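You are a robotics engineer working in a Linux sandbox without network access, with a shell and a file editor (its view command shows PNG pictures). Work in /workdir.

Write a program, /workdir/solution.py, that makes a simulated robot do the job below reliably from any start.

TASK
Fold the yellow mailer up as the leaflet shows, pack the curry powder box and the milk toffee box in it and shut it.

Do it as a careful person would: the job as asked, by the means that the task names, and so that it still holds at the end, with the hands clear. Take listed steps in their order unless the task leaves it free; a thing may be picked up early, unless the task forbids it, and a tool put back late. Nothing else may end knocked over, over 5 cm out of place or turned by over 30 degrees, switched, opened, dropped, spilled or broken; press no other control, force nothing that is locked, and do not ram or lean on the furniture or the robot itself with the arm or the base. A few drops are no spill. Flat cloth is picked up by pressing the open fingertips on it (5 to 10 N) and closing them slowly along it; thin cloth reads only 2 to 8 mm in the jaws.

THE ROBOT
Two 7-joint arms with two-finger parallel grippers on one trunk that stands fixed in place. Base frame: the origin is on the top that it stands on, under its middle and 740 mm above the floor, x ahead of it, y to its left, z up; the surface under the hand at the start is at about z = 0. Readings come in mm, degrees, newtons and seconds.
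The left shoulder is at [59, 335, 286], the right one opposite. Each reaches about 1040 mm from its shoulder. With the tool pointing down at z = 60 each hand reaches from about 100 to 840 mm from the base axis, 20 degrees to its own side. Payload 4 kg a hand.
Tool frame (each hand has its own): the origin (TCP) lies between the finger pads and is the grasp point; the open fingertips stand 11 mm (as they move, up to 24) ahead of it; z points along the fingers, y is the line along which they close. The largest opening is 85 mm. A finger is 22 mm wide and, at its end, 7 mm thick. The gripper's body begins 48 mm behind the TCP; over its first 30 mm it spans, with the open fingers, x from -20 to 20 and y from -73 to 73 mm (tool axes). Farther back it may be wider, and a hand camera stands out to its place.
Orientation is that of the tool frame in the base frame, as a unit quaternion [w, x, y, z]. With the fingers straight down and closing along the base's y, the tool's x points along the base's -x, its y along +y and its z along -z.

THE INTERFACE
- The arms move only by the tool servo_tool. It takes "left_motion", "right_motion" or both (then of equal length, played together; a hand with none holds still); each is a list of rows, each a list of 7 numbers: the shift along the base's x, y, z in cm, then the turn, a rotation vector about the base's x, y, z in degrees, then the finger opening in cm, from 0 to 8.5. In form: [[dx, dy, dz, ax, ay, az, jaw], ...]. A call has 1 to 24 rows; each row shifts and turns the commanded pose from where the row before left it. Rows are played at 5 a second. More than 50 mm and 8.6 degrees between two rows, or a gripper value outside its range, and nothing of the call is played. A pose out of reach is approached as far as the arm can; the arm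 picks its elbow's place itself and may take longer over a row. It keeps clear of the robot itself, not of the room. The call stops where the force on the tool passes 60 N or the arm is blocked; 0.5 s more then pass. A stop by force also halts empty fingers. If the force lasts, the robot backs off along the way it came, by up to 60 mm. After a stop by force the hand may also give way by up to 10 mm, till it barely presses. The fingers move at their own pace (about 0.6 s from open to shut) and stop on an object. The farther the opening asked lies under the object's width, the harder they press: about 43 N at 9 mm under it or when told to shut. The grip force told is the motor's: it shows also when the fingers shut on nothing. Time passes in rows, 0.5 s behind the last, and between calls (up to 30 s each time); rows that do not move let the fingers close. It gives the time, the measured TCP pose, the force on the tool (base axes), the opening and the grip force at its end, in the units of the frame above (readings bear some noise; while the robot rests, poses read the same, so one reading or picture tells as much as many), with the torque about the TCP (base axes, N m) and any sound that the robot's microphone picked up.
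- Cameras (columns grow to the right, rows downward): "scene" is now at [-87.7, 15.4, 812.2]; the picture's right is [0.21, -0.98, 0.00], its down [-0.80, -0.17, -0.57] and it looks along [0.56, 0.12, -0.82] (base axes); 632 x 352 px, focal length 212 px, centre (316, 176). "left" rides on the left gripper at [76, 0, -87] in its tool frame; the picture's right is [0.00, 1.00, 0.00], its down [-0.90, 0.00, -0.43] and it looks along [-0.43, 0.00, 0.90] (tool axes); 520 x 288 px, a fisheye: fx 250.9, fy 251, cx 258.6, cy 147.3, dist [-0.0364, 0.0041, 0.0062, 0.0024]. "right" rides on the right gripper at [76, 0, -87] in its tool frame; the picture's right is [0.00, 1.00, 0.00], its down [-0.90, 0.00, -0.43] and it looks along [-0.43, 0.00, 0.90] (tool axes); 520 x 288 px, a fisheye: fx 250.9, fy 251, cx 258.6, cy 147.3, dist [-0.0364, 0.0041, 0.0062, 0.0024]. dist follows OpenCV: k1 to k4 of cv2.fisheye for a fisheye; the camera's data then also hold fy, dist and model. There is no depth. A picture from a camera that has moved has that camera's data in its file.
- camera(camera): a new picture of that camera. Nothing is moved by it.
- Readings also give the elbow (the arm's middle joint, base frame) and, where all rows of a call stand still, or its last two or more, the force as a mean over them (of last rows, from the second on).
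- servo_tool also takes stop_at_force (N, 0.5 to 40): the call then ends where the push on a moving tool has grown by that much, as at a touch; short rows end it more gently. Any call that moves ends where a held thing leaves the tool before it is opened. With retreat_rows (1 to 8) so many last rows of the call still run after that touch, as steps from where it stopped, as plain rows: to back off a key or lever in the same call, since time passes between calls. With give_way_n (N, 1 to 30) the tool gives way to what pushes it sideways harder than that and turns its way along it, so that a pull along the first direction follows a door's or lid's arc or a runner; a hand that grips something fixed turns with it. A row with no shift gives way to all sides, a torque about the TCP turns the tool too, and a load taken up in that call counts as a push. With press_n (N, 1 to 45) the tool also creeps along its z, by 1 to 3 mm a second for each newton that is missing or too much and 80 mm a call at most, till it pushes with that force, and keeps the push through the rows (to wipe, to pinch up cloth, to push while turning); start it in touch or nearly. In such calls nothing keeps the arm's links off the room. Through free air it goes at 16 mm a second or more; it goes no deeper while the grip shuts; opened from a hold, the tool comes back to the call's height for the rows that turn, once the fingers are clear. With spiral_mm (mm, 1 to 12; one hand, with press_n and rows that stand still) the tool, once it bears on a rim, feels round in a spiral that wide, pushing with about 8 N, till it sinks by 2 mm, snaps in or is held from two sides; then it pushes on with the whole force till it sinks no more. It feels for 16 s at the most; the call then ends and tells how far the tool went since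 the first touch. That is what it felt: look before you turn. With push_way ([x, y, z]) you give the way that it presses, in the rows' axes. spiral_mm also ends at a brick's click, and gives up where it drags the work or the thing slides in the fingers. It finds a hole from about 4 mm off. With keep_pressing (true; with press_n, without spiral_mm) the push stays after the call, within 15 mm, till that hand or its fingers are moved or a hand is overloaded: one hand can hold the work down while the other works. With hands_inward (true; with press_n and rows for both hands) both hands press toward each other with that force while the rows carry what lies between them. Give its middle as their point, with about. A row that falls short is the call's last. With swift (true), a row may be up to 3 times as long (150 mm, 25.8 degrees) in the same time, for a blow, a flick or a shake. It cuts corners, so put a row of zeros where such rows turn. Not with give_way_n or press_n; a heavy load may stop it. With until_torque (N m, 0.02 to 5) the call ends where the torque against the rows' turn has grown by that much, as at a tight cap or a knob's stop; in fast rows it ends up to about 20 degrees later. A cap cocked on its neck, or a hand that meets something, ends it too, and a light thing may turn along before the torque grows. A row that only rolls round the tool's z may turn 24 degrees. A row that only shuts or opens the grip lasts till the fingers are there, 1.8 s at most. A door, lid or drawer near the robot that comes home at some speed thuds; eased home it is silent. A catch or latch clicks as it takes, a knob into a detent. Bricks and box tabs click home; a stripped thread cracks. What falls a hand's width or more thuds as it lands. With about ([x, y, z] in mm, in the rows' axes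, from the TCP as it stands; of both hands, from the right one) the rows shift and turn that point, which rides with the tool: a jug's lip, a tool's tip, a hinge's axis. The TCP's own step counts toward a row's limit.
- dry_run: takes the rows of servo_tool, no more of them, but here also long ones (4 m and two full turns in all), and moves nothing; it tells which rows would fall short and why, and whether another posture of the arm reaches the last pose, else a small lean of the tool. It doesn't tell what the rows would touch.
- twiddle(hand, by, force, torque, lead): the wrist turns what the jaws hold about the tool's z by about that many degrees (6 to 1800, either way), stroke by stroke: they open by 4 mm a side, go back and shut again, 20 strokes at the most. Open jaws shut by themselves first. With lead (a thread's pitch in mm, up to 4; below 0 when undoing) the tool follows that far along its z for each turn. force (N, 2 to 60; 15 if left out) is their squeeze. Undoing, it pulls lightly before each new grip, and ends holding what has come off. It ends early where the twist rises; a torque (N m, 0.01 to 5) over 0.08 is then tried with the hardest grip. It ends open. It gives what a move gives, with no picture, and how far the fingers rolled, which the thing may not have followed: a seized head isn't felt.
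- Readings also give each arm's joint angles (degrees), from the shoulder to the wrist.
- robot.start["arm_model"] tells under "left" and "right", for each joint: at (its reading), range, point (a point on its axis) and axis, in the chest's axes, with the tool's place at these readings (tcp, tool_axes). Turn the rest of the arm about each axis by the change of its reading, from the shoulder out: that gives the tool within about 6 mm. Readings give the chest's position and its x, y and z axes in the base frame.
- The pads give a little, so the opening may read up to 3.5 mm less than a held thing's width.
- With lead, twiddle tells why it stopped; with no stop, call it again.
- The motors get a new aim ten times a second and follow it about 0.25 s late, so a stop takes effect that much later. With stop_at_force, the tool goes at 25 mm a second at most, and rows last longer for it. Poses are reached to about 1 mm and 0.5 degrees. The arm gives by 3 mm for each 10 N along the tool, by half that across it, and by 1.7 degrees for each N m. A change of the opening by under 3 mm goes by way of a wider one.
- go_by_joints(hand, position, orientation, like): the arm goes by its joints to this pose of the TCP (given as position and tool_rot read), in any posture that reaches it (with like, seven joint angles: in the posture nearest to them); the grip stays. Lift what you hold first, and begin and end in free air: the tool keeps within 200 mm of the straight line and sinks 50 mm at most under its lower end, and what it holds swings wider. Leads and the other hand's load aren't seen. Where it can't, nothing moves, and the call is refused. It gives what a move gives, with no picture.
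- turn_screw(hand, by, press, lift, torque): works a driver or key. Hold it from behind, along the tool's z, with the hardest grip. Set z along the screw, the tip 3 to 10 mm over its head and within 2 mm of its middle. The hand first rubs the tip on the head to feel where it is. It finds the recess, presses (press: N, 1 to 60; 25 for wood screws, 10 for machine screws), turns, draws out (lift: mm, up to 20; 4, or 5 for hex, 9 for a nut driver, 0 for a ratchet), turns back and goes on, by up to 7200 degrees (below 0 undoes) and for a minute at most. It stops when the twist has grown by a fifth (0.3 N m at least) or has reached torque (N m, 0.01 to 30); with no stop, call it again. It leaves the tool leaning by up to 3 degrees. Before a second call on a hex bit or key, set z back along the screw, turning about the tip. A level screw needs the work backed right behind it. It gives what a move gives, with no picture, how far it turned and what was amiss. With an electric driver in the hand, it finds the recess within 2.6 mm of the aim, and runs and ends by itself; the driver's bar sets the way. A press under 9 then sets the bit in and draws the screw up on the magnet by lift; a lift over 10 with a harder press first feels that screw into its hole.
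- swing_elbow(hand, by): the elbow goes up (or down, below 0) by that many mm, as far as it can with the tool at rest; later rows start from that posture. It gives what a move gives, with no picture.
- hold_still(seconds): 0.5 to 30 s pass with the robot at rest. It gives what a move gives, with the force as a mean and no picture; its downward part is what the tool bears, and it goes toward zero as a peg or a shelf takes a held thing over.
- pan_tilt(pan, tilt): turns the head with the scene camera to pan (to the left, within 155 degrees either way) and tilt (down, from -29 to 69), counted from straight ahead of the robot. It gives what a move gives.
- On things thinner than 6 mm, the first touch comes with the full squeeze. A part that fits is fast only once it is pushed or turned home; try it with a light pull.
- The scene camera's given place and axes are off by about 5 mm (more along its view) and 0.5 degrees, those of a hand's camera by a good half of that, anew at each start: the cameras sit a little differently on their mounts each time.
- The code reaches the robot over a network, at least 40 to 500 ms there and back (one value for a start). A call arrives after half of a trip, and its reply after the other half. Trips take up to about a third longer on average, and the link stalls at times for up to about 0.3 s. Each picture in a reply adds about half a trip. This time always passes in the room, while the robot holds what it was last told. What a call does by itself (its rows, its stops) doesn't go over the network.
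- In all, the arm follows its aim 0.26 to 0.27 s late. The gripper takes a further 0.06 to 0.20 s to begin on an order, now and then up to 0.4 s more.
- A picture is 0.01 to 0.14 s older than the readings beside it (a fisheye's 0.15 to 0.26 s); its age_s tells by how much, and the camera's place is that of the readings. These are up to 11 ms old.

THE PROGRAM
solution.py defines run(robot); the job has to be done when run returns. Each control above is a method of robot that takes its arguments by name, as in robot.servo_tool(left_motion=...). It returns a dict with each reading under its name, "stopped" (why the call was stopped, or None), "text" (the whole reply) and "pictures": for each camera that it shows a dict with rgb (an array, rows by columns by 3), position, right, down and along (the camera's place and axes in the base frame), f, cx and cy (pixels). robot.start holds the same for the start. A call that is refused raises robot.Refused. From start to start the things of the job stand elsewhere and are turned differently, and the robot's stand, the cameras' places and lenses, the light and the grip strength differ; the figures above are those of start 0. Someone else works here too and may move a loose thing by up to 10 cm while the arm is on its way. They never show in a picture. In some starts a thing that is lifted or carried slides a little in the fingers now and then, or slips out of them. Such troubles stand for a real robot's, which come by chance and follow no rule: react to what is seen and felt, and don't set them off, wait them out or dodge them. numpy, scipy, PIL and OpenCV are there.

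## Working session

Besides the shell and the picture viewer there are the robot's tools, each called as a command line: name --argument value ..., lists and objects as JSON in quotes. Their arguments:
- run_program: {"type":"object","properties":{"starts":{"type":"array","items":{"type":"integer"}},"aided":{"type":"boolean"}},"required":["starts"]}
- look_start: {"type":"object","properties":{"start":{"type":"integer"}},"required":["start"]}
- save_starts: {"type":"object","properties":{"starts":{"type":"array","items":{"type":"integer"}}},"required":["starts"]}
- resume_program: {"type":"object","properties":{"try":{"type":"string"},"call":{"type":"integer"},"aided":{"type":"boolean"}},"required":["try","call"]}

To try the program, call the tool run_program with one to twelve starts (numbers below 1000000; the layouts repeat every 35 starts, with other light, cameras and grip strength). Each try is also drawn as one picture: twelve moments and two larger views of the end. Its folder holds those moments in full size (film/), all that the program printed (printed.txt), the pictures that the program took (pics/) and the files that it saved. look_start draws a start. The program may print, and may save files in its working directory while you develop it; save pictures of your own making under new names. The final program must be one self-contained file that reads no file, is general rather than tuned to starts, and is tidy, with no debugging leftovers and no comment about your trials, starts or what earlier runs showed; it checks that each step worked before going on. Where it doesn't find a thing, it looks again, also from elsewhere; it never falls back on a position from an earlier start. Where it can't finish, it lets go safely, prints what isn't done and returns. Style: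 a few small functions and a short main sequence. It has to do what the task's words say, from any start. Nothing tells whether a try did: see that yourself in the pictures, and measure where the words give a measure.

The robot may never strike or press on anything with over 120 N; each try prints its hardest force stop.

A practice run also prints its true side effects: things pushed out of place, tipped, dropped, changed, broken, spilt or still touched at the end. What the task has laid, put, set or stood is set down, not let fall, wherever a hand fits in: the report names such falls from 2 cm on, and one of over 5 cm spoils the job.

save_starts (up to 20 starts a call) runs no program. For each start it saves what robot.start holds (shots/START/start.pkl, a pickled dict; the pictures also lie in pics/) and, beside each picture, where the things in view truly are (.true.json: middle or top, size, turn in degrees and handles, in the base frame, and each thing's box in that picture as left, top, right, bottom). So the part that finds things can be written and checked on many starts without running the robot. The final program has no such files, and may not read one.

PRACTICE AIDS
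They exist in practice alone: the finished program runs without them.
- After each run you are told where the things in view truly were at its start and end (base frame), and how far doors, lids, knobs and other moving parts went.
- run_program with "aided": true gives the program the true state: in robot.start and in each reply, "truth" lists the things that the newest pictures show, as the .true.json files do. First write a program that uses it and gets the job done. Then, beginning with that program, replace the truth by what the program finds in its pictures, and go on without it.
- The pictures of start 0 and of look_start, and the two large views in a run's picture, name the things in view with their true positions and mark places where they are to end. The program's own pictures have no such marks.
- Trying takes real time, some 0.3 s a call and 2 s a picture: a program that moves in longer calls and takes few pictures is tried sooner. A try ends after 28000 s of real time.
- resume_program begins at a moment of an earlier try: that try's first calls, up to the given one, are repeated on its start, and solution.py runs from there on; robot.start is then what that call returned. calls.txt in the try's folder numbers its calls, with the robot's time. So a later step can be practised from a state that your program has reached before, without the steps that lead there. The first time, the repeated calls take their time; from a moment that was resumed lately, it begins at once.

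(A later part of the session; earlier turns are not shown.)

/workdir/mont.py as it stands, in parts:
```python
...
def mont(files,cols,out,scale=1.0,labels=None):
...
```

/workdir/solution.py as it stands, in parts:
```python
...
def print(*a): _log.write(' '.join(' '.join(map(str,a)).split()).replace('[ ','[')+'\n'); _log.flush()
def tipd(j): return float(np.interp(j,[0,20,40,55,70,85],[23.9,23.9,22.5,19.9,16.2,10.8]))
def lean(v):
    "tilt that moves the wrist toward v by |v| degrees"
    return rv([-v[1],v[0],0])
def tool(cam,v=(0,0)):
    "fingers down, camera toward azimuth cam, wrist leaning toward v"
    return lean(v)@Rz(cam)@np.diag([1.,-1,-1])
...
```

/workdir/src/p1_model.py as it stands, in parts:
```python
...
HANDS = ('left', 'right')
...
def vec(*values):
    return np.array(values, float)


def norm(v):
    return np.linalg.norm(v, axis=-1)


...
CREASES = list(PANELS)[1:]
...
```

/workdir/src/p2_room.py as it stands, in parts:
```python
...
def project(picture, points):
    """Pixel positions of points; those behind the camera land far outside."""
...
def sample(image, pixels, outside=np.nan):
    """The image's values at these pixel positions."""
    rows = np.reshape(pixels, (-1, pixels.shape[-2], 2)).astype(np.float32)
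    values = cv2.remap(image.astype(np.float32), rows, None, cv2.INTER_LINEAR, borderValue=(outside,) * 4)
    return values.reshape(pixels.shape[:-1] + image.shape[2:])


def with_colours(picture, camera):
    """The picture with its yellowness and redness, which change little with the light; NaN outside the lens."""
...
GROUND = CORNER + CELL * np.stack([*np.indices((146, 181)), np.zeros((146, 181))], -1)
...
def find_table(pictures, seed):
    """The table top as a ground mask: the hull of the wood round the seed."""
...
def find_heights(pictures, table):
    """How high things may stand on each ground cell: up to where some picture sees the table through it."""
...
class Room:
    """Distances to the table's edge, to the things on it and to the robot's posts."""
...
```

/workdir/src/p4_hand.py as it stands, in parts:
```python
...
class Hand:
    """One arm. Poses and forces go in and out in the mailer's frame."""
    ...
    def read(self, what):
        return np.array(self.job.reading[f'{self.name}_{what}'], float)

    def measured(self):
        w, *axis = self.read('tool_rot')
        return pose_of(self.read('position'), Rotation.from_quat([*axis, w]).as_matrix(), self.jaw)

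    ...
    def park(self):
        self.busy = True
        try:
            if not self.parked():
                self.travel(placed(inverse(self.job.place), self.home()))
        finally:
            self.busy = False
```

```bash
cd /workdir; cat lib2.py; cat mont.py
```

```text
import numpy as np, cv2, pickle, time
from scipy.spatial.transform import Rotation as Rot
np.set_printoptions(precision=1,suppress=True,linewidth=200)
def quat2R(q): return Rot.from_quat([q[1],q[2],q[3],q[0]]).as_matrix()
def rv(v): return Rot.from_rotvec(np.radians(np.array(v,float))).as_matrix()
def Rx(a): return rv([a,0,0])
def Ry(a): return rv([0,a,0])
def Rz(a): return rv([0,0,a])
def A(*v): return np.array(v,float)
def unit(v): return v/np.linalg.norm(v)
def wrap(a): return (a+180)%360-180
def azim(v): return np.degrees(np.arctan2(v[1],v[0]))
def cs(a): return np.cos(np.radians(a)),np.sin(np.radians(a))
X,Y,Z=np.eye(3)
SHO={'left':A(60,335,286),'right':A(60,-335,286)}
SH={'front wall':'F','back wall':'B','lid':'Lid','tuck flap':'Tk','left front ear':'lfe','left back ear':'lbe','right front ear':'rfe','right back ear':'rbe','left outer wall':'lo','left wall top':'lt','left inner wall':'li','right outer wall':'ro','right wall top':'rt','right inner wall':'ri','left lid wing':'lw','right lid wing':'rw'}
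_log=open('log.txt','w')
def print(*a): _log.write(' '.join(' '.join(map(str,a)).split()).replace('[ ','[')+'\n'); _log.flush()
def tipd(j): return float(np.interp(j,[0,20,40,55,70,85],[23.9,23.9,22.5,19.9,16.2,10.8]))
def lean(v):
    "tilt that moves the wrist toward v by |v| degrees"
    return rv([-v[1],v[0],0])
def tool(cam,v=(0,0)):
    "fingers down, camera toward azimuth cam, wrist leaning toward v"
    return lean(v)@Rz(cam)@np.diag([1.,-1,-1])
def split(R):
    u=-R[:,2]; t=np.degrees(np.arccos(np.clip(u[2],-1,1))); v=u[:2]/max(np.hypot(*u[:2]),1e-9)*t
    return azim((lean(v).T@R)[:,0]),v
class B:
    def __init__(s,robot):
        s.r=robot; s.last=robot.start; s.jaw={h:min(85,robot.start[h+'_opening']) for h in('left','right')}
        s.cmd={h:s.pose(h) for h in s.jaw}; s.T={}; s.shown={}; s.c=A(0,0,0); s.M=np.eye(3); s.note(robot.start); s.n=0; s.bad=0; s.room=np.array([(x,46+sg*97*(1-z/265)-sg*10,z-10,10) for x in range(330,740,40) for z in range(65,266,40) for sg in(-1,1)],float)
    def note(s,r):
        s.seen={t['name']:t for t in r.get('truth',[])}; s.T.update(s.seen)
    def frame(s):
        if 'yellow mailer' not in s.seen: s.snap('scene')
        m=s.T['yellow mailer']; s.c=A(*m['centre'][:2],0); s.M=Rz(m['yaw'])
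    def pose(s,h): return np.array(s.last[h+'_position'],float),quat2R(s.last[h+'_tool_rot'])
    def mpose(s,h):
        p,R=s.pose(h); return s.M.T@(p-s.c),s.M.T@R
    def mcmd(s,h):
        p,R=s.cmd[h]; return s.M.T@(p-s.c),s.M.T@R
    def fit(s,h,p,R,lo=262,hi=712):
        "least extra lean that brings the wrist into reach"
        sh=s.M.T@(SHO[h]-s.c); p=np.array(p,float)
        for i in range(80):
            d=p-310*R[:,2]-sh; r=np.linalg.norm(d)
            if lo<=r<=hi: break
            ax=unit(np.cross(-R[:,2],d)); R=rv(ax*(0.5 if r<lo else -0.5))@R
        return R
    def play(s,paths,step=45,astep=8,keep=False,**kw):
        "paths: hand -> list of (p,R,jaw) in the mailer frame"
        n=max(len(v) for v in paths.values()); rows={h:[] for h in paths}
        for h in paths:
            if np.linalg.norm(s.last[h+'_ft_force'])<2.5: s.cmd[h]=s.pose(h)
        cur={h:s.cmd[h] for h in paths}
        for i in range(n):
            seg={};m=1
            for h,v in paths.items():
                p,R,j=v[min(i,len(v)-1)]; p=s.c+s.M@np.array(p,float); R=s.M@R
                d=p-cur[h][0]; w=np.degrees(Rot.from_matrix(R@cur[h][1].T).as_rotvec())
                if j is not None: s.jaw[h]=j
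                seg[h]=(d,w,s.jaw[h]); cur[h]=(p,R)
                m=int(max(m,np.ceil(np.linalg.norm(d)/step),np.ceil(np.linalg.norm(w)/astep)))
            for h,(d,w,j) in seg.items(): rows[h]+=[[*map(float,d/m/10),*map(float,w/m),float(j/10)]]*m
        N=len(next(iter(rows.values())))
        if 'push_way' in kw: kw['push_way']=list(map(float,s.M@np.array(kw['push_way'],float)))
        for i in range(0,N,24):
            s.last=s.r.servo_tool(**{h+'_motion':v[i:i+24] for h,v in rows.items()},**kw); s.note(s.last); s.n+=1
            odd=[l for l in s.last['text'].split('\n') if not l.startswith(('time:','left_','right_','chest','head pan','left joints','right joints'))]
            for l in odd:
                if 'as much as was asked' not in l and not l.startswith(('stops so far','hardest')) and l.strip() and 'touch' not in l[:40]: print('   >>',l[:170])
                if any(k in l for k in ('out of reach','leant on','blocked')): s.bad+=1
            if 'click' in s.last['text']: print('CLICK')
            if s.bad>2: raise SystemExit
            if s.last['stopped'] and 'limit' in s.last['stopped']: s.log('HARD',*paths); s.bad+=1.5
            if s.last['stopped']: print('   STOP',s.last['stopped'][:100]) if 'stop_at_force' not in kw else 0; break
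        for h in paths: s.cmd[h]=s.pose(h) if (s.last['stopped'] or kw or np.linalg.norm(s.pose(h)[0]-cur[h][0])>14) else cur[h]
        return s.last
    def move(s,h,p,R=None,jaw=None,**kw):
        return s.play({h:[(p,s.mcmd(h)[1] if R is None else R,jaw)]},**kw)
    def by(s,h,d,jaw=None,**kw):
        return s.move(h,s.mcmd(h)[0]+A(*d),None,jaw,**kw)
    def route(s,h,p,R,jaw,z):
        p0,R0=s.mcmd(h); p=np.array(p,float); sh=s.M.T@(SHO[h]-s.c)
        a=A(*p0[:2],max(z,p0[2])); e=A(*p[:2],max(z,p[2]))
        (c0,v0),(c1,v1)=split(R0),split(R)
        out=lambda q,v: azim(q-310*tool(0,v)[:,2]-sh)
        q7=s.last[h+'_joint angles'][6]*(1 if h=='left' else -1)
        r0,r1=wrap(c0-out(a,v0)+q7)-q7,wrap(c1-out(e,v1))
        n=int(max(np.linalg.norm(e-a)/40,abs(r1-r0)/7,np.linalg.norm(v1-v0)/7))+1
        L=[(a,s.fit(h,a,R0),None)]
        for t in np.arange(1,n+1)/n:
            q=a+t*(e-a); v=v0+t*(v1-v0)
            L.append((q,s.fit(h,q,tool(out(q,v)+r0+t*(r1-r0),v)),jaw))
        return L+[(p,R,jaw)]
    def travel(s,h,p,R,jaw=None,z=150):
        L=s.route(h,p,R,jaw,z)
        s.play({h:L})
        if s.last['stopped'] and 'held thing' in s.last['stopped']: s.play({h:s.route(h,p,R,jaw,z)})
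    def elbow(s,h):
        p,R=s.pose(h); d=p-310*R[:,2]-SHO[h]; r=np.linalg.norm(d); u=d/r; a=(421**2-314**2+r*r)/(2*r)
        low=286+u[2]*a+np.sqrt(max(0,421**2-a*a)*(1-u[2]**2))-s.last[h+'_elbow'][2]
        if low>12:
            s.last=s.r.swing_elbow(hand=h,by=float(low)); s.n+=1; print('   elbow',h,round(low),s.last[h+'_elbow'],np.array(s.last[h+'_joint angles']))
    def wait(s,t): s.last=s.r.hold_still(seconds=t); s.note(s.last); s.n+=1
    def snap(s,c,name=None):
        r=s.r.camera(camera=c); s.note(r); s.n+=1
        if name: pickle.dump(r,open(name+'.pkl','wb'))
        return r
    def shot(s,*cams):
        for c in cams or ('left','right'): cv2.imwrite(f's{s.n:03d}{c[0]}.png',s.snap(c)['pictures'][c]['rgb'][...,::-1])
    def log(s,tag,*hands):
        o=f"{s.n} {tag}"
        for h in hands:
            o+=f" {h[0].upper()}{(s.mpose(h)[0]+tipd(s.jaw[h])*s.mpose(h)[1][:,2]).round().astype(int)} f{(s.M.T@np.array(s.last[h+'_ft_force'])).round().astype(int)}"+(f" j{s.last[h+'_opening']:.1f}" if s.last[h+'_opening']>0.5 else '')
        o+=' |'
        for n,t in s.seen.items():
            if 'now' in t and n.startswith('yellow') and abs(t['now']-s.shown.get(n,0))>1.5: s.shown[n]=t['now']; o+=f" {SH[n[14:]]}={t['now']:.0f}"
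        m=s.seen.get('yellow mailer')
        if m and (np.abs(A(*m['centre'])-s.c-2*Z).max()>1.9 or m['tilt']): o+=f" | m{s.M.T@(A(*m['centre'])-s.c)} yaw{m['yaw']:.0f}"+(f" tilt{m['tilt']}" if m['tilt'] else '')
        print(o)


OTHER={'left':'right','right':'left'}
def balls(j):
    L=[(0,0,-60,25),(0,0,-100,40),(0,0,-150,40),(0,0,-200,42),(0,0,-255,45),(0,0,-310,52),(74,0,-88,28)]
    for s in(-1,1): L+=[(0,s*(j/2+6),-28,17),(0,s*(j/4+28),-46,18),(0,s*(47+j/10),-66,19),(58,s*22,-178,28)]
    return np.array(L,float)
def body(sh,p,R,j):
    "spheres of hand and arm, and how far the pose is from being reachable; p (...,3), R (...,3,3)"
    Bl=balls(j); hand=p[...,None,:]+np.einsum('...ij,kj->...ki',R,Bl[:,:3])
    w=p-310*R[...,2]; d=w-sh; r=np.linalg.norm(d,axis=-1,keepdims=True); u=d/r
    up=Z-u*u[...,2:]; up/=np.linalg.norm(up,axis=-1,keepdims=True)
    rc=np.clip(r,200,733); a=(421**2-314**2+rc**2)/(2*rc); el=sh+u*a+up*np.sqrt(421**2-a*a)
    arm=np.stack([w+t*(el-w) for t in(.25,.5,.75,1)]+[el+t*(sh-el) for t in(.2,.4,.6,.8)],-2)
    j6=np.degrees(np.arccos(np.clip(((w-el)*R[...,2]).sum(-1)/314,-1,1)))
    roll=wrap(np.degrees(np.arctan2(R[...,1,0],R[...,0,0])-np.arctan2(d[...,1],d[...,0])))
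    r=r[...,0]; bad=np.maximum(0,np.maximum(265-r,r-708))+2*np.maximum(0,j6-108)+np.maximum(0,abs(roll)-150)
    return np.concatenate([hand,arm],-2),np.r_[Bl[:,3],[48]*8],bad
MAST=np.array([(0,0,30,55),(10,0,110,62)]+[(-45,0,z,62) for z in range(190,800,70)],float)
def gap(C,r,P):
    "least clearance between spheres C (...,n,3), r and spheres P (m,4)"
    d2=(C*C).sum(-1)[...,None]+(P[:,:3]**2).sum(-1)-2*C@P[:,:3].T
    return (np.sqrt(np.maximum(d2,0))-r[:,None]-P[:,3]).min((-1,-2))
def other_balls(b,h):
    o=OTHER[h]; C,r,_=body(b.M.T@(SHO[o]-b.c),*b.mpose(o),b.jaw[o]); return np.c_[C,r]
LEANS=np.array([(x,y) for x in range(-40,41,5) for y in range(-40,41,5) if np.hypot(x,y)<=41],float)
class Stroke:
    def __init__(s,tips,v0=(0,0),cams=range(0,360,45),jaw=0,stiff=(1,1),avoid=None,tag='',dc=0):
        s.tips=np.array(tips,float).reshape(-1,3); s.v0=np.broadcast_to(np.array(v0,float),(len(s.tips),2))
        s.cams=np.array(list(cams),float); s.jaw=jaw; s.stiff=A(*stiff); s.avoid=avoid; s.tag=tag; s.dc=np.broadcast_to(np.array(dc,float),len(s.tips))
    def pose(s,T,i=0,jaw=None): return at(T,s.cam+s.dc[i],s.v+s.v0[i],s.jaw if jaw is None else jaw)
    def poses(s): return [s.pose(T,i) for i,T in enumerate(s.tips)]
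def stance(b,h,k,others):
    keep=np.unique(np.linspace(0,len(k.tips)-1,5).round().astype(int)); tips,v0=k.tips[keep],k.v0[keep]
    LE=LEANS[((LEANS*k.stiff)**2).sum(-1)<45**2]; V=LE[:,None]+v0
    Ln=Rot.from_rotvec(np.radians(np.stack([-V[...,1],V[...,0],0*V[...,0]],-1).reshape(-1,3))).as_matrix().reshape(*V.shape[:2],3,3)
    R=Ln[None]@np.array([[tool(c+d) for d in k.dc[keep]] for c in k.cams])[:,None]
    p=tips-tipd(k.jaw)*R[...,2]; sh=b.M.T@(SHO[h]-b.c)
    C,r,bad=body(sh,p,R,k.jaw); n=len(balls(0))
    loc=lambda P: np.c_[(P[:,:3]-b.c)@b.M,P[:,3]]; col=np.array([(*sh[:2],z,50) for z in (40,120,200,286)])
    g={'other':gap(C,r,others),'room':gap(C,r,loc(np.r_[MAST,b.room])),'own':gap(C[...,:n,:],r[:n],col),'table':(C[...,2]-r).min(-1)+15}
    if k.avoid is not None: g['card']=gap(C[...,:n,:],r[:n],k.avoid)+25
    cost=(bad**2+sum(np.maximum(0,32-x)**2 for x in g.values())).max(-1)+0.25*((LE*k.stiff)**2).sum(-1)
    i,j=np.unravel_index(cost.argmin(),cost.shape); k.cam,k.v,k.cost=k.cams[i],LE[j],cost[i,j]
    k.balls=np.concatenate([np.c_[c,r] for c in C[i,j]])
    k.txt=f'   st {k.tag} {h[0]} cam {k.cam:.0f} lean {k.v} bad {bad[i,j].max():.0f} '+' '.join(f'{a}={int(x[i,j].min())}' for a,x in g.items() if x[i,j].min()<40)
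    k.worst=min(min(x[i,j].min() for a,x in g.items() if a!='card'),12-bad[i,j].max())
def arrange(b,w,hold,strokes,quiet=False):
    o=OTHER[w]; so=b.M.T@(SHO[o]-b.c); t=hold.tips[0]; d=unit(so-t)*[1,1,0]
    oth=np.array([(*(t+(d*0.35+Z)*z),40) for z in range(90,330,60)]+[(*so,60)])
    for k in strokes: stance(b,w,k,oth)
    stance(b,o,hold,np.concatenate([k.balls for k in strokes]))
    for k in strokes: stance(b,w,k,hold.balls)
    if not quiet:
        for k in [hold]+strokes: print(k.txt)
        if min(k.worst for k in [hold]+strokes)<-11: print('NO ROOM'); raise SystemExit
    return max(k.cost for k in [hold]+strokes)
def at(T,cam,v=(0,0),jaw=0):
    R=tool(cam,v); return np.array(T,float)-tipd(jaw)*R[:,2],R,jaw
def tip(b,h,T,cam,v=(0,0),jaw=0):
    T=np.array(T,float); R=tool(cam,v); R=b.fit(h,T-tipd(jaw)*R[:,2],R)
    return T-tipd(jaw)*R[:,2],R,jaw
def touch(b,h,depth=35):
    return b.by(h,[0,0,-depth],stop_at_force=3,step=5)['stopped']
def force(b,h): return b.M.T@np.array(b.last[h+'_ft_force'])
def hold(b,h,k,n=32,z=150):
    b.travel(h,*k.pose(k.tips[0]+Z*14),z=z); touch(b,h)
    for f in (0.5,1): b.play({h:[(*b.mcmd(h),None)]*5},press_n=n*f,push_way=-Z,keep_pressing=True)
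    b.log('hold',h)
def begin(b,w,H,strokes,n=32,z=150):
    "plan, put the worker over its start and the holder down"
    o=OTHER[w]; b.frame(); arrange(b,w,H,strokes); home(b,o,z); k=strokes[0]
    p,R,j=k.pose(k.tips[0]); p=A(*p[:2],max(p[2],90)); b.travel(w,p,b.fit(w,p,R),j,z=z); hold(b,o,H,n,z); b.frame()
def home(b,h,z=150):
    p,R=b.mcmd(h); sh=b.M.T@(SHO[h]-b.c); d=(sh-p)*[1,1,0]; r=np.linalg.norm(d)
    q=A(*p[:2],max(z,p[2])); e=q+d/r*np.clip(r-330,0,220)
    b.play({h:[(q,b.fit(h,q,R),None),(e,b.fit(h,e,R),None)]})
def half(R,n): return 11*abs(R[:,0]@n)+7*abs(R[:,1]@n)
def prier(edge,n,cams=range(0,360,90),avoid=None,up=45):
    edge=A(*edge,0); k=Stroke([edge+n*18,edge-n*8+Z*up],cams=cams,stiff=(100,100),avoid=avoid,tag='pry'); k.edge,k.n=edge,n; return k
def pry(b,h,k,N=12,r=None,hmax=70):
    n=k.n; p,R,_=k.pose(k.edge); p=p+n*(half(R,n)+7)
    b.travel(h,p+Z*8,R,0,z=0); t=touch(b,h,11); b.by(h,Z*np.clip((force(b,h)[2]-4)/4,-1.2,2)) if t or force(b,h)[2]>2 else b.move(h,p+Z*0.8); b.log('touch',h)
    z0=b.mpose(h)[0][2]
    b.by(h,-n*4,step=3)
    for i in range(8):
        f=force(b,h)@n-0.4*force(b,h)[2]
        if f>N*.8: break
        b.by(h,-n*np.clip((N-f)/2.4,0.7,3.5))
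    b.log('edge',h); a=0
    for i in range(24):
        c,s=cs(a); u=n*c+Z*s; f=force(b,h); up=b.mpose(h)[0][2]-z0
        if up>hmax: break
        if up<30 and f@u<1 and i>1: b.log('LOST',h); raise SystemExit
        b.by(h,(Z*c-n*s)*6-u*np.clip((N-f@u)/3,-2,3)*(i>0)); f=force(b,h)
        a=np.degrees(np.arctan2(f[2],f@n))+8 if up>2 else 6
        if r: a=np.degrees(np.arcsin((b.mpose(h)[0][2]-z0+3)/r))
    b.log('pry',h); b.by(h,n*25+Z*8); b.log('rel',h)
def sweep(b,h,k,step=10,each=1,z=0):
    L=k.poses(); b.travel(h,*L[0],z=z)
    for i in range(1,len(L),each): b.play({h:L[i:i+each]},step=step); b.log(k.tag,h)
def lift(b,h,z):
    p,R=b.mcmd(h); p=A(*p[:2],max(z,p[2])); b.move(h,p,b.fit(h,p,R))
def lid_balls(bk=83,l=0,t=0):
    P=[]
    d=lambda a:A(0,cs(a)[0],cs(a)[1]); o=A(0,51.5,0)+61*d(bk)
    for u in (0,25,50,75,100):
        w={0:77,25:115,50:130,75:130,100:77}[u]
        P+=[o+u*d(bk+l)+X*x for x in np.linspace(-w,w,9)]
    for u in (27,54): P+=[o+100*d(bk+l)+u*d(bk+l+t)+X*x for x in np.linspace(-70,70,6)]
    return np.c_[P,[2]*len(P)]
def wall_balls(sg,a=83,w=133): return np.array([(x,sg*(51.5+r*cs(a)[0]),r*cs(a)[1],2) for x in np.linspace(-w,w,14) for r in (35,60)])
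import sys,cv2,numpy as np
def mont(files,cols,out,scale=1.0,labels=None):
    ims=[cv2.imread(f) if isinstance(f,str) else f for f in files]
    ims=[cv2.resize(i,None,fx=scale,fy=scale,interpolation=cv2.INTER_CUBIC if scale>1 else cv2.INTER_AREA) for i in ims]
    h=max(i.shape[0] for i in ims);w=max(i.shape[1] for i in ims)
    rows=(len(ims)+cols-1)//cols
    M=np.zeros((rows*h,cols*w,3),np.uint8)
    for k,i in enumerate(ims):
        r,c=divmod(k,cols);M[r*h:r*h+i.shape[0],c*w:c*w+i.shape[1]]=i
        if labels: cv2.putText(M,str(labels[k]),(c*w+4,r*h+16),0,0.55,(0,255,255),1,cv2.LINE_AA)
    cv2.imwrite(out,M)
if __name__=='__main__':
    fs=sys.argv[4:]
    mont(fs,int(sys.argv[2]),sys.argv[1],float(sys.argv[3]),[f.split('/')[-1][:-4] for f in fs])
```

```bash
cd /workdir; cat > src/survey.py <<'EOF'

import pickle, time
class Job:
    def __init__(self, robot):
        self.robot, self.reading = robot, robot.start
        self.place = vec(0, 0, 0)
        self.folds = dict.fromkeys(CREASES, 0.0)
        everywhere = np.ones(GROUND.shape[:2], bool)
        self.room = Room(everywhere, everywhere * 270.0)
        self.hands = {name: Hand(self, name) for name in HANDS}

def run(robot):
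    job = Job(robot); out = [robot.start]
    for h in job.hands.values():
        t=time.process_time()
        h.park(); print(h.name, h.measured().round(), h.read('joint angles'), h.read('elbow'), job.reading['time'], time.process_time()-t)
    for pan, tilt in ((-55, 58), (0, 58), (55, 58), (110,62), (-110,62)):
        r = robot.pan_tilt(pan=pan, tilt=tilt); print(list(r.get('pictures', {})), r['time'])
        if not r.get('pictures'): r = dict(r, **robot.camera(camera='scene'))
        out.append(r)
    for c in HANDS: out.append(dict(r, **robot.camera(camera=c)))
    pickle.dump(out, open('survey.pkl', 'wb'))
EOF
cat src/p1_model.py src/p2_room.py src/p4_hand.py src/survey.py > solution.py; python -c "import solution"
```

```text
(no output)
```

run_program --starts '[0,25,24,19]' --aided true

```text
start 0: the program ran to its end; ended at 21 s after 14 calls; force stops 0; side effects: none; picture: runs/064_start0/film.png
truly, at the start (base frame, mm): yellow mailer middle [608.0, 417.0, 2.0], turned 174.0 degrees; curry powder box middle [795.0, 200.0, 9.0], turned -25.0 degrees; yellow mailer inside top [607.0, 413.0, 3.0], turned 174.0 degrees; milk toffee box middle [302.0, 297.0, 9.0], turned -159.0 degrees; stove tank middle [530.0, -425.0, 101.0], turned 0.0 degrees; heat shield middle [325.0, -340.0, 46.0], turned 0.0 degrees; yellow mailer right inner wall middle [423.0, 438.0, 2.0], turned to 0.0 degrees (shut 90.0, open 0.0); yellow mailer right wall top middle [456.0, 434.0, 2.0], turned to 0.0 degrees (shut 90.0, open 0.0); yellow mailer right front ear middle [510.0, 509.0, 2.0], turned to -0.0 degrees (shut 90.0, open 0.0); leaflet middle [530.0, -162.0, 133.0], turned 0.0 degrees; yellow mailer right outer wall middle [489.0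, 430.0, 2.0], turned to -0.0 degrees (shut 90.0, open 0.0); yellow mailer right back ear middle [492.0, 349.0, 2.0], turned to -0.0 degrees (shut 90.0, open 0.0); yellow mailer front wall middle [617.0, 499.0, 2.0], turned to 0.0 degrees (shut 90.0, open 0.0); pan support middle [798.0, -403.0, 11.0], turned 10.0 degrees; wide pierced sleeve middle [195.0, -455.0, 38.0], turned 0.0 degrees
truly, at the end (base frame, mm): yellow mailer middle [608.0, 417.0, 2.0], turned 174.0 degrees; curry powder box middle [795.0, 200.0, 9.0], turned -25.0 degrees; yellow mailer inside top [607.0, 413.0, 3.0], turned 174.0 degrees; wide pierced sleeve middle [195.0, -455.0, 38.0], turned 0.0 degrees
truly, parts that move: yellow mailer right inner wall turns from 90 (shut) to 0 (open) degrees: 0 at the start, 0 to 0 on the way, 0 at the end; yellow mailer right wall top turns from 90 (shut) to 0 (open) degrees: 0 at the start, 0 to 0 on the way, 0 at the end; yellow mailer right front ear turns from 90 (shut) to 0 (open) degrees: -0 at the start, -0 to -0 on the way, -0 at the end; yellow mailer right outer wall turns from 90 (shut) to 0 (open) degrees: -0 at the start, -0 to -0 on the way, -0 at the end; yellow mailer right back ear turns from 90 (shut) to 0 (open) degrees: -0 at the start, -0 to -0 on the way, -0 at the end; yellow mailer front wall turns from 90 (shut) to 0 (open) degrees: 0 at the start, 0 to 0 on the way, 0 at the end
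left [149. 681. 336.  -0.   0.  75.  85.] [-45.    7.3  36.   92.5  -4.4  81.7   6.4] [ 93.4 375.4 702.2] 4.7 0.019975182999999896
right [ 149. -680.  334.   -0.    0.  -75.   85.] [-44.4   7.1  36.4  93.1  -4.3  81.    6.3] [  95.4 -373.6  702.4] 8.8 0.02744367999999997
[] 10.7
[] 12.7
[] 14.6
[] 16.5
[] 20.4

start 25: the program ran to its end; ended at 29 s after 16 calls; force stops 0; side effects: none; picture: runs/064_start25/film.png
truly, at the start (base frame, mm): yellow mailer middle [536.0, 473.0, 2.0], turned 155.0 degrees; curry powder box middle [804.0, 441.0, 9.0], turned -89.0 degrees; yellow mailer inside top [535.0, 470.0, 3.0], turned 155.0 degrees; milk toffee box middle [228.0, 382.0, 9.0], turned 88.0 degrees; leaflet middle [530.0, 51.0, 133.0], turned 180.0 degrees; yellow mailer right back ear middle [405.0, 445.0, 2.0], turned to 0.0 degrees (shut 90.0, open 0.0); leaflet middle [530.0, -162.0, 133.0], turned 0.0 degrees; yellow mailer right lid wing middle [378.0, 368.0, 2.0], turned to 0.0 degrees (shut 90.0, open 0.0); yellow mailer right outer wall middle [428.0, 523.0, 2.0], turned to -0.0 degrees (shut 90.0, open 0.0); yellow mailer back wall middle [502.0, 399.0, 2.0], turned to -0.0 degrees (shut 90.0, open 0.0); yellow mailer right wall top middle [398.0, 538.0, 2.0], turned to -0.0 degrees (shut 90.0, open 0.0); yellow mailer lid middle [468.0, 326.0, 2.0], turned to -0.0 degrees (shut 90.0, open 0.0); yellow mailer right inner wall middle [368.0, 551.0, 2.0], turned to -0.0 degrees (shut 90.0, open 0.0); yellow mailer right front ear middle [473.0, 592.0, 2.0], turned to -0.0 degrees (shut 90.0, open 0.0); yellow mailer tuck flap middle [436.0, 256.0, 2.0], turned to -0.0 degrees (shut 90.0, open 0.0); yellow mailer front wall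 middle [571.0, 547.0, 2.0], turned to 0.0 degrees (shut 90.0, open 0.0)
truly, at the end (base frame, mm): yellow mailer middle [536.0, 473.0, 2.0], turned 155.0 degrees; curry powder box middle [804.0, 441.0, 9.0], turned -89.0 degrees; yellow mailer inside top [535.0, 470.0, 3.0], turned 155.0 degrees; milk toffee box middle [228.0, 382.0, 9.0], turned 88.0 degrees; wide pierced sleeve middle [195.0, -455.0, 38.0], turned 0.0 degrees; yellow mailer right inner wall middle [368.0, 551.0, 2.0], turned to -0.0 degrees (shut 90.0, open 0.0); yellow mailer right wall top middle [398.0, 538.0, 2.0], turned to -0.0 degrees (shut 90.0, open 0.0)
truly, parts that move: yellow mailer right back ear turns from 90 (shut) to 0 (open) degrees: 0 at the start, 0 to 0 on the way, 0 at the end; yellow mailer right lid wing turns from 90 (shut) to 0 (open) degrees: 0 at the start, 0 to 0 on the way, 0 at the end; yellow mailer right outer wall turns from 90 (shut) to 0 (open) degrees: -0 at the start, -0 to -0 on the way, -0 at the end; yellow mailer back wall turns from 90 (shut) to 0 (open) degrees: -0 at the start, -0 to -0 on the way, -0 at the end; yellow mailer right wall top turns from 90 (shut) to 0 (open) degrees: -0 at the start, -0 to -0 on the way, -0 at the end; yellow mailer lid turns from 90 (shut) to 0 (open) degrees: -0 at the start, -0 to -0 on the way, -0 at the end; yellow mailer right inner wall turns from 90 (shut) to 0 (open) degrees: -0 at the start, -0 to -0 on the way, -0 at the end; yellow mailer right front ear turns from 90 (shut) to 0 (open) degrees: -0 at the start, -0 to -0 on the way, -0 at the end
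left [150. 680. 335.  -0.   0.  75.  85.] [-39.6   7.5  42.2  93.   -5.2  81.5   7.4] [100.5 374.6 701.1] 5.2 0.024225825999999895
right [ 151. -681.  335.   -0.    0.  -75.   85.] [-34.1   8.1  48.9  93.2  -6.2  81.5   8.5] [ 110.3 -372.7  702. ] 15.3 0.041914201999999845
[] 17.7
[] 19.9
[] 22.1
[] 24.2
[] 28.2

start 24: the program ran to its end; ended at 33 s after 16 calls; force stops 0; side effects: none; picture: runs/064_start24/film.png
truly, at the start (base frame, mm): yellow mailer middle [183.0, 21.0, 2.0], turned 95.0 degrees; curry powder box middle [-1.0, -167.0, 9.0], turned 172.0 degrees; yellow mailer inside top [179.0, 20.0, 3.0], turned 95.0 degrees; milk toffee box middle [161.0, 282.0, 9.0], turned -178.0 degrees; yellow mailer left front ear middle [274.0, -79.0, 2.0], turned to -0.0 degrees (shut 90.0, open 0.0); yellow mailer front wall middle [265.0, 28.0, 2.0], turned to 0.0 degrees (shut 90.0, open 0.0); yellow mailer left outer wall middle [194.0, -98.0, 2.0], turned to -0.0 degrees (shut 90.0, open 0.0); yellow mailer left wall top middle [198.0, -132.0, 2.0], turned to -0.0 degrees (shut 90.0, open 0.0); yellow mailer right front ear middle [253.0, 135.0, 2.0], turned to -0.0 degrees (shut 90.0, open 0.0); yellow mailer left inner wall middle [201.0, -164.0, 2.0], turned to -0.0 degrees (shut 90.0, open 0.0); yellow mailer right outer wall middle [172.0, 139.0, 2.0], turned to -0.0 degrees (shut 90.0, open 0.0); yellow mailer left back ear middle [113.0, -94.0, 2.0], turned to 0.0 degrees (shut 90.0, open 0.0); yellow mailer right inner wall middle [166.0, 206.0, 2.0], turned to -0.0 degrees (shut 90.0, open 0.0); yellow mailer back wall middle [101.0, 13.0, 2.0], turned to -0.0 degrees (shut 90.0, open 0.0); yellow mailer right wall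 top middle [169.0, 173.0, 2.0], turned to -0.0 degrees (shut 90.0, open 0.0)
truly, at the end (base frame, mm): yellow mailer middle [183.0, 21.0, 2.0], turned 95.0 degrees; curry powder box middle [-1.0, -167.0, 9.0], turned 172.0 degrees; yellow mailer inside top [179.0, 20.0, 3.0], turned 95.0 degrees; milk toffee box middle [161.0, 282.0, 9.0], turned -178.0 degrees; steel barrel middle [110.0, 600.0, 35.0], turned 90.0 degrees; brass die middle [110.0, 710.0, 11.0], turned 90.0 degrees; ring cradle middle [230.0, 660.0, 7.0], turned 94.0 degrees; dough roll middle [-5.0, 700.0, 32.0], turned 90.0 degrees; dough saucer middle [-5.0, 700.0, 3.0], turned 90.0 degrees; press stand middle [70.0, 900.0, 103.0], turned 90.0 degrees
truly, parts that move: yellow mailer left front ear turns from 90 (shut) to 0 (open) degrees: -0 at the start, -0 to -0 on the way, -0 at the end; yellow mailer front wall turns from 90 (shut) to 0 (open) degrees: 0 at the start, 0 to 0 on the way, 0 at the end; yellow mailer left outer wall turns from 90 (shut) to 0 (open) degrees: -0 at the start, -0 to -0 on the way, -0 at the end; yellow mailer left wall top turns from 90 (shut) to 0 (open) degrees: -0 at the start, -0 to -0 on the way, -0 at the end; yellow mailer right front ear turns from 90 (shut) to 0 (open) degrees: -0 at the start, -0 to -0 on the way, -0 at the end; yellow mailer left inner wall turns from 90 (shut) to 0 (open) degrees: -0 at the start, -0 to -0 on the way, -0 at the end; yellow mailer right outer wall turns from 90 (shut) to 0 (open) degrees: -0 at the start, -0 to -0 on the way, -0 at the end; yellow mailer left back ear turns from 90 (shut) to 0 (open) degrees: 0 at the start, 0 to 0 on the way, 0 at the end
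left [150. 679. 333.   0.  -0.  75.  85.] [ 43.7 -14.  107.4  93.9  13.6  82.1 -12.7] [3.000e-01 4.075e+02 6.997e+02] 8.1 0.03504599200000014
right [ 150. -679.  335.    0.   -0.  -75.   85.] [-40.6   7.4  40.8  93.   -4.8  81.6   6.8] [ 100.5 -374.5  701.3] 16.8 0.038677728999999994
[] 18.7
[] 21.2
[] 23.8
[] 26.3
[] 30.8

start 19: the program ran to its end; ended at 27 s after 16 calls; force stops 0; side effects: none; picture: runs/064_start19/film.png
truly, at the start (base frame, mm): yellow mailer middle [83.0, 163.0, 2.0], turned -78.0 degrees; curry powder box middle [285.0, 420.0, 9.0], turned -114.0 degrees; yellow mailer inside top [87.0, 163.0, 3.0], turned -78.0 degrees; milk toffee box middle [49.0, -218.0, 9.0], turned 113.0 degrees; leaflet middle [454.0, 130.0, 133.0], turned -90.0 degrees; yellow mailer right lid wing middle [263.0, 98.0, 2.0], turned to 0.0 degrees (shut 90.0, open 0.0); yellow mailer tuck flap middle [318.0, 211.0, 2.0], turned to -0.0 degrees (shut 90.0, open 0.0); yellow mailer right back ear middle [184.0, 74.0, 2.0], turned to 0.0 degrees (shut 90.0, open 0.0); yellow mailer lid middle [242.0, 195.0, 2.0], turned to -0.0 degrees (shut 90.0, open 0.0); leaflet middle [661.0, 130.0, 133.0], turned 90.0 degrees; yellow mailer left lid wing middle [222.0, 293.0, 2.0], turned to 0.0 degrees (shut 90.0, open 0.0); yellow mailer back wall middle [164.0, 179.0, 2.0], turned to -0.0 degrees (shut 90.0, open 0.0); yellow mailer right inner wall middle [121.0, -19.0, 2.0], turned to -0.0 degrees (shut 90.0, open 0.0); yellow mailer right wall top middle [114.0, 13.0, 2.0], turned to -0.0 degrees (shut 90.0, open 0.0); yellow mailer right outer wall middle [107.0, 46.0, 2.0], turned to -0.0 degrees (shut 90.0, open 0.0); yellow mailer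 left back ear middle [141.0, 284.0, 2.0], turned to 0.0 degrees (shut 90.0, open 0.0)
truly, at the end (base frame, mm): yellow mailer middle [83.0, 163.0, 2.0], turned -78.0 degrees; curry powder box middle [285.0, 420.0, 9.0], turned -114.0 degrees; yellow mailer inside top [87.0, 163.0, 3.0], turned -78.0 degrees; milk toffee box middle [49.0, -218.0, 9.0], turned 113.0 degrees; press stand middle [180.0, -750.0, 103.0], turned -90.0 degrees; dough roll middle [255.0, -550.0, 32.0], turned -90.0 degrees; brass die middle [140.0, -560.0, 11.0], turned -90.0 degrees; dough saucer middle [255.0, -550.0, 3.0], turned -90.0 degrees; leaflet middle [429.0, -750.0, 133.0], turned -90.0 degrees; steel barrel middle [140.0, -450.0, 35.0], turned -90.0 degrees; ring cradle middle [20.0, -510.0, 7.0], turned -86.0 degrees
truly, parts that move: yellow mailer right lid wing turns from 90 (shut) to 0 (open) degrees: 0 at the start, 0 to 0 on the way, 0 at the end; yellow mailer tuck flap turns from 90 (shut) to 0 (open) degrees: -0 at the start, -0 to -0 on the way, -0 at the end; yellow mailer right back ear turns from 90 (shut) to 0 (open) degrees: 0 at the start, 0 to 0 on the way, 0 at the end; yellow mailer lid turns from 90 (shut) to 0 (open) degrees: -0 at the start, -0 to -0 on the way, -0 at the end; yellow mailer left lid wing turns from 90 (shut) to 0 (open) degrees: 0 at the start, 0 to 0 on the way, 0 at the end; yellow mailer back wall turns from 90 (shut) to 0 (open) degrees: -0 at the start, -0 to -0 on the way, -0 at the end; yellow mailer right inner wall turns from 90 (shut) to 0 (open) degrees: -0 at the start, -0 to -0 on the way, -0 at the end; yellow mailer right wall top turns from 90 (shut) to 0 (open) degrees: -0 at the start, -0 to -0 on the way, -0 at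 the end
left [151. 680. 336.  -0.  -0.  75.  85.] [-41.8   7.2  39.3  92.9  -4.7  81.3   6.5] [ 95.3 374.1 705.2] 6.1 0.027408286000000004
right [ 150. -679.  335.    0.   -0.  -75.   85.] [-23.   10.2  63.7  93.2  -9.2  82.5  12.4] [ 129.2 -368.2  697.9] 15.5 0.03568550799999981
[] 17.1
[] 19.0
[] 20.9
[] 22.8
[] 26.6
```

```bash
cd /workdir; ls runs | tail -5; ls -la --time-style=full-iso runs/06[4-7]*/printed.txt runs/06[4-7]*/survey.pkl
```

```text
063_start12
064_start0
064_start19
064_start24
064_start25
-rw-r--r-- 1 agent agent     312 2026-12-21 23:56:25.877064835 +0000 runs/064_start0/printed.txt
-rw-r--r-- 1 agent agent 5821818 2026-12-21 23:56:30.293064987 +0000 runs/064_start0/survey.pkl
-rw-r--r-- 1 agent agent     313 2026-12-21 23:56:27.289064883 +0000 runs/064_start19/printed.txt
-rw-r--r-- 1 agent agent 5828742 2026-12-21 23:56:32.845591295 +0000 runs/064_start19/survey.pkl
-rw-r--r-- 1 agent agent     325 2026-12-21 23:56:31.653065034 +0000 runs/064_start24/printed.txt
-rw-r--r-- 1 agent agent 5826684 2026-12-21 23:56:34.985065149 +0000 runs/064_start24/survey.pkl
-rw-r--r-- 1 agent agent     314 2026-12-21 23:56:28.701064932 +0000 runs/064_start25/printed.txt
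-rw-r--r-- 1 agent agent 5826054 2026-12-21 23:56:33.597065101 +0000 runs/064_start25/survey.pkl
```

```bash
cd /workdir; cat > v/sv.py <<'EOF'
import sys,pickle,cv2,numpy as np
sys.path.insert(0,'/workdir')
from mont import mont
ims=[]
for s in (0,25,24,19):
    o=pickle.load(open(f'runs/064_start{s}/survey.pkl','rb'))
    for r in o[1:6]: ims.append(r['pictures']['scene']['rgb'][...,::-1].copy())
mont(ims,5,'v/sv.png',0.6)
EOF
python v/sv.py
```

```text
(no output)
```

View /workdir/v/sv.png

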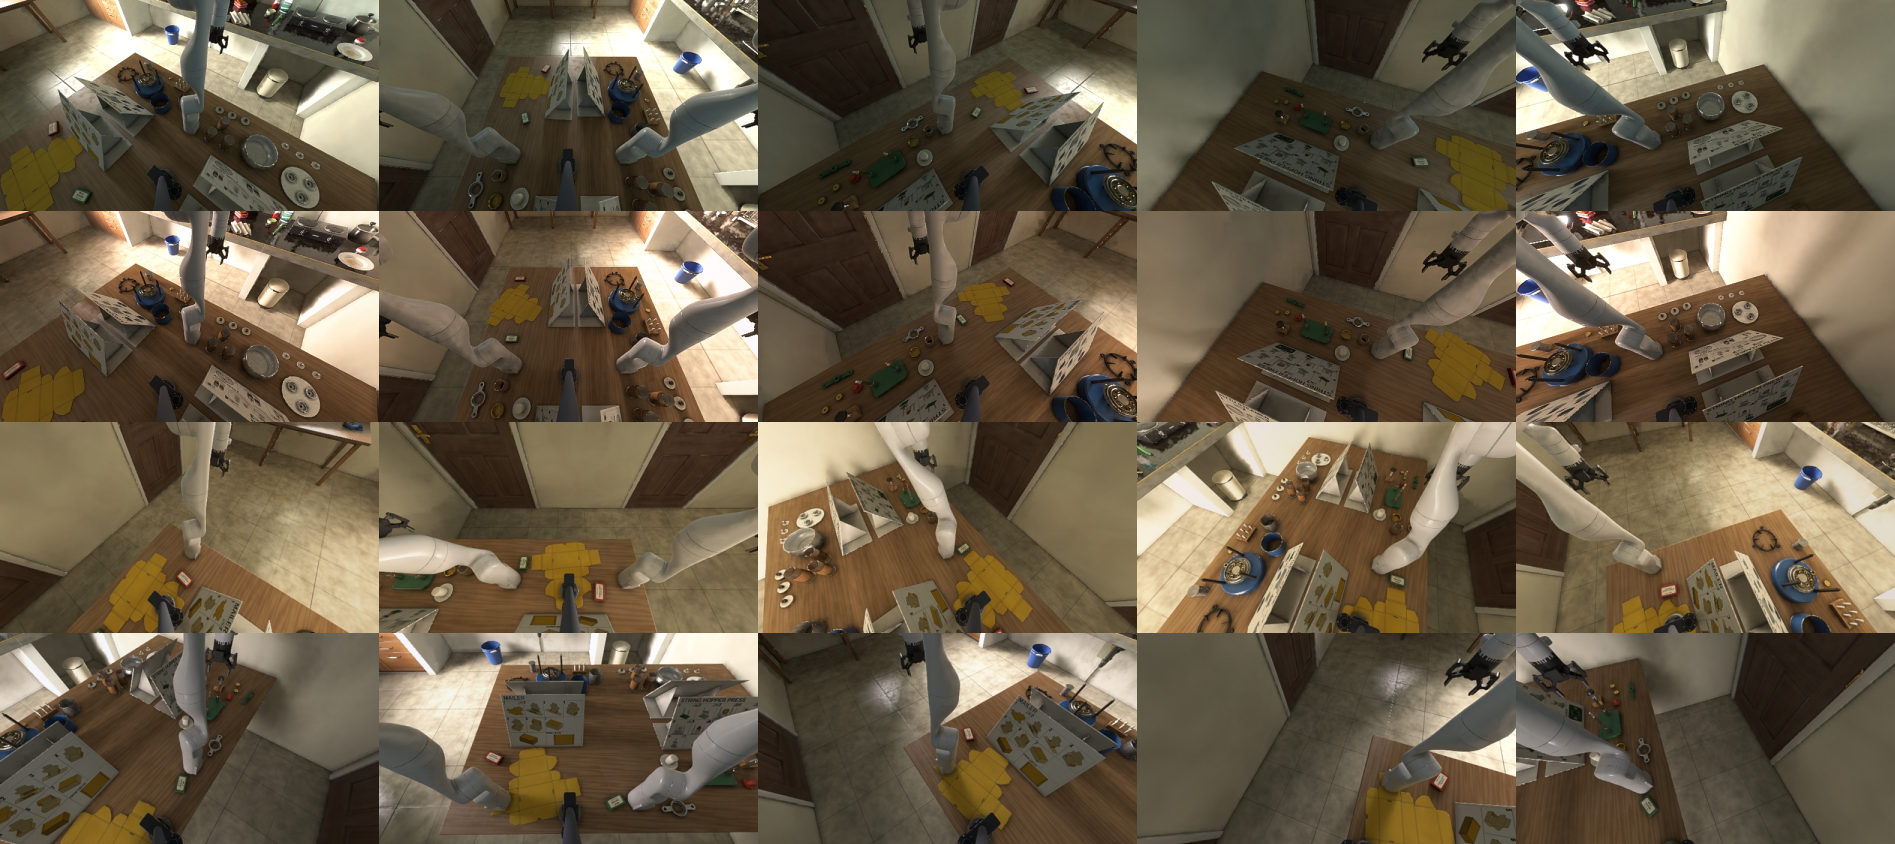

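```bash
cd /workdir; cat > v/rm.py <<'EOF'
import sys,pickle,cv2,time,numpy as np
sys.path.insert(0,'/workdir')
from mont import mont
exec(open('src/p1_model.py').read()+open('src/p2_room.py').read())
ims=[]
for s in (0,25,24,19):
    o=pickle.load(open(f'runs/064_start{s}/survey.pkl','rb'))
    pics=[with_colours(p,c) for r in o for c,p in r['pictures'].items()]
    m=[t for t in o[0]['truth'] if t['name']=='yellow mailer'][0]
    t=time.time(); table=find_table(pics,vec(*m['centre'])); H=find_heights(pics,table); room=Room(table,H); print(time.time()-t)
    ortho=np.nanmedian([sample(p['rgb'],project(p,GROUND)) for p in pics[3:8]],0); ortho=np.nan_to_num(ortho)[...,::-1]
    ortho=(ortho*min(2.5,110/ortho[table].mean())).clip(0,255).astype(np.uint8)
    hm=cv2.applyColorMap((H/290*255).astype(np.uint8),cv2.COLORMAP_JET); hm[~table]=0
    for a in (ortho,hm): ims.append(cv2.resize(a[::-1,::-1].copy(),None,fx=2.5,fy=2.5,interpolation=cv2.INTER_NEAREST))
mont(ims,4,'v/rm.png',1)
EOF
python v/rm.py 2>&1 | tail
```

```text
4.481525659561157
4.446597576141357
4.639190435409546
4.357896089553833
```

View /workdir/v/rm.png

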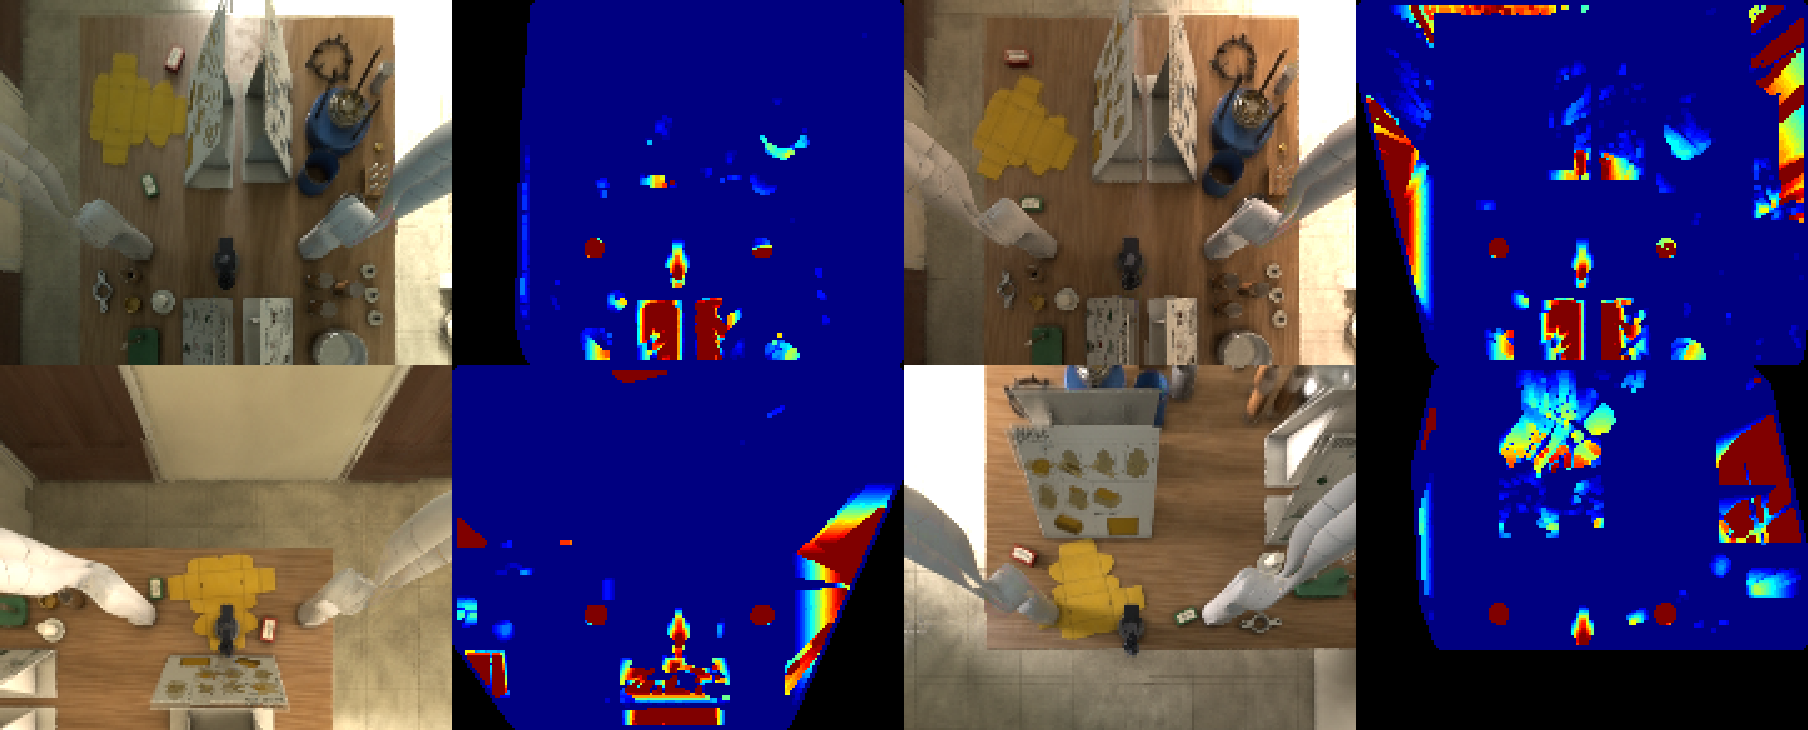

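```bash
cd /workdir; cat > v/rm2.py <<'EOF'
import sys,pickle,cv2,time,numpy as np
sys.path.insert(0,'/workdir')
from mont import mont
exec(open('src/p1_model.py').read()+open('src/p2_room.py').read())
ims=[]
ref=(GROUND[...,0]>70)&(norm(GROUND)<280)
for s in (0,25,24,19):
    o=pickle.load(open(f'runs/064_start{s}/survey.pkl','rb'))
    pics=[with_colours(p,c) for r in o[1:6] for c,p in r['pictures'].items()]
    for p in pics:
        r=sample(p['red'],project(p,GROUND)); n=np.isfinite(r[ref]).mean(); b=np.nanmedian(r[ref]); print(s,p['position'].round(),round(n,2),round(b,3))
        e=np.nan_to_num((r-b+0.15)/0.2).clip(0,1); hm=cv2.applyColorMap((e*255).astype(np.uint8),cv2.COLORMAP_JET); hm[np.isnan(r)]=0
        ims.append(cv2.resize(hm[::-1,::-1].copy(),None,fx=2,fy=2,interpolation=cv2.INTER_NEAREST))
mont(ims,5,'v/rm.png',1)
EOF
python v/rm2.py 2>&1 | tail -20 | head -6
```

```text
0 [-119.  -58.  809.] 0.98 0.095
0 [-89.  -0. 809.] 1.0 0.096
0 [-119.   58.  809.] 0.98 0.096
0 [-183.   62.  804.] 0.45 0.096
0 [-183.  -62.  804.] 0.45 0.099
25 [-119.  -58.  809.] 0.98 0.159
```

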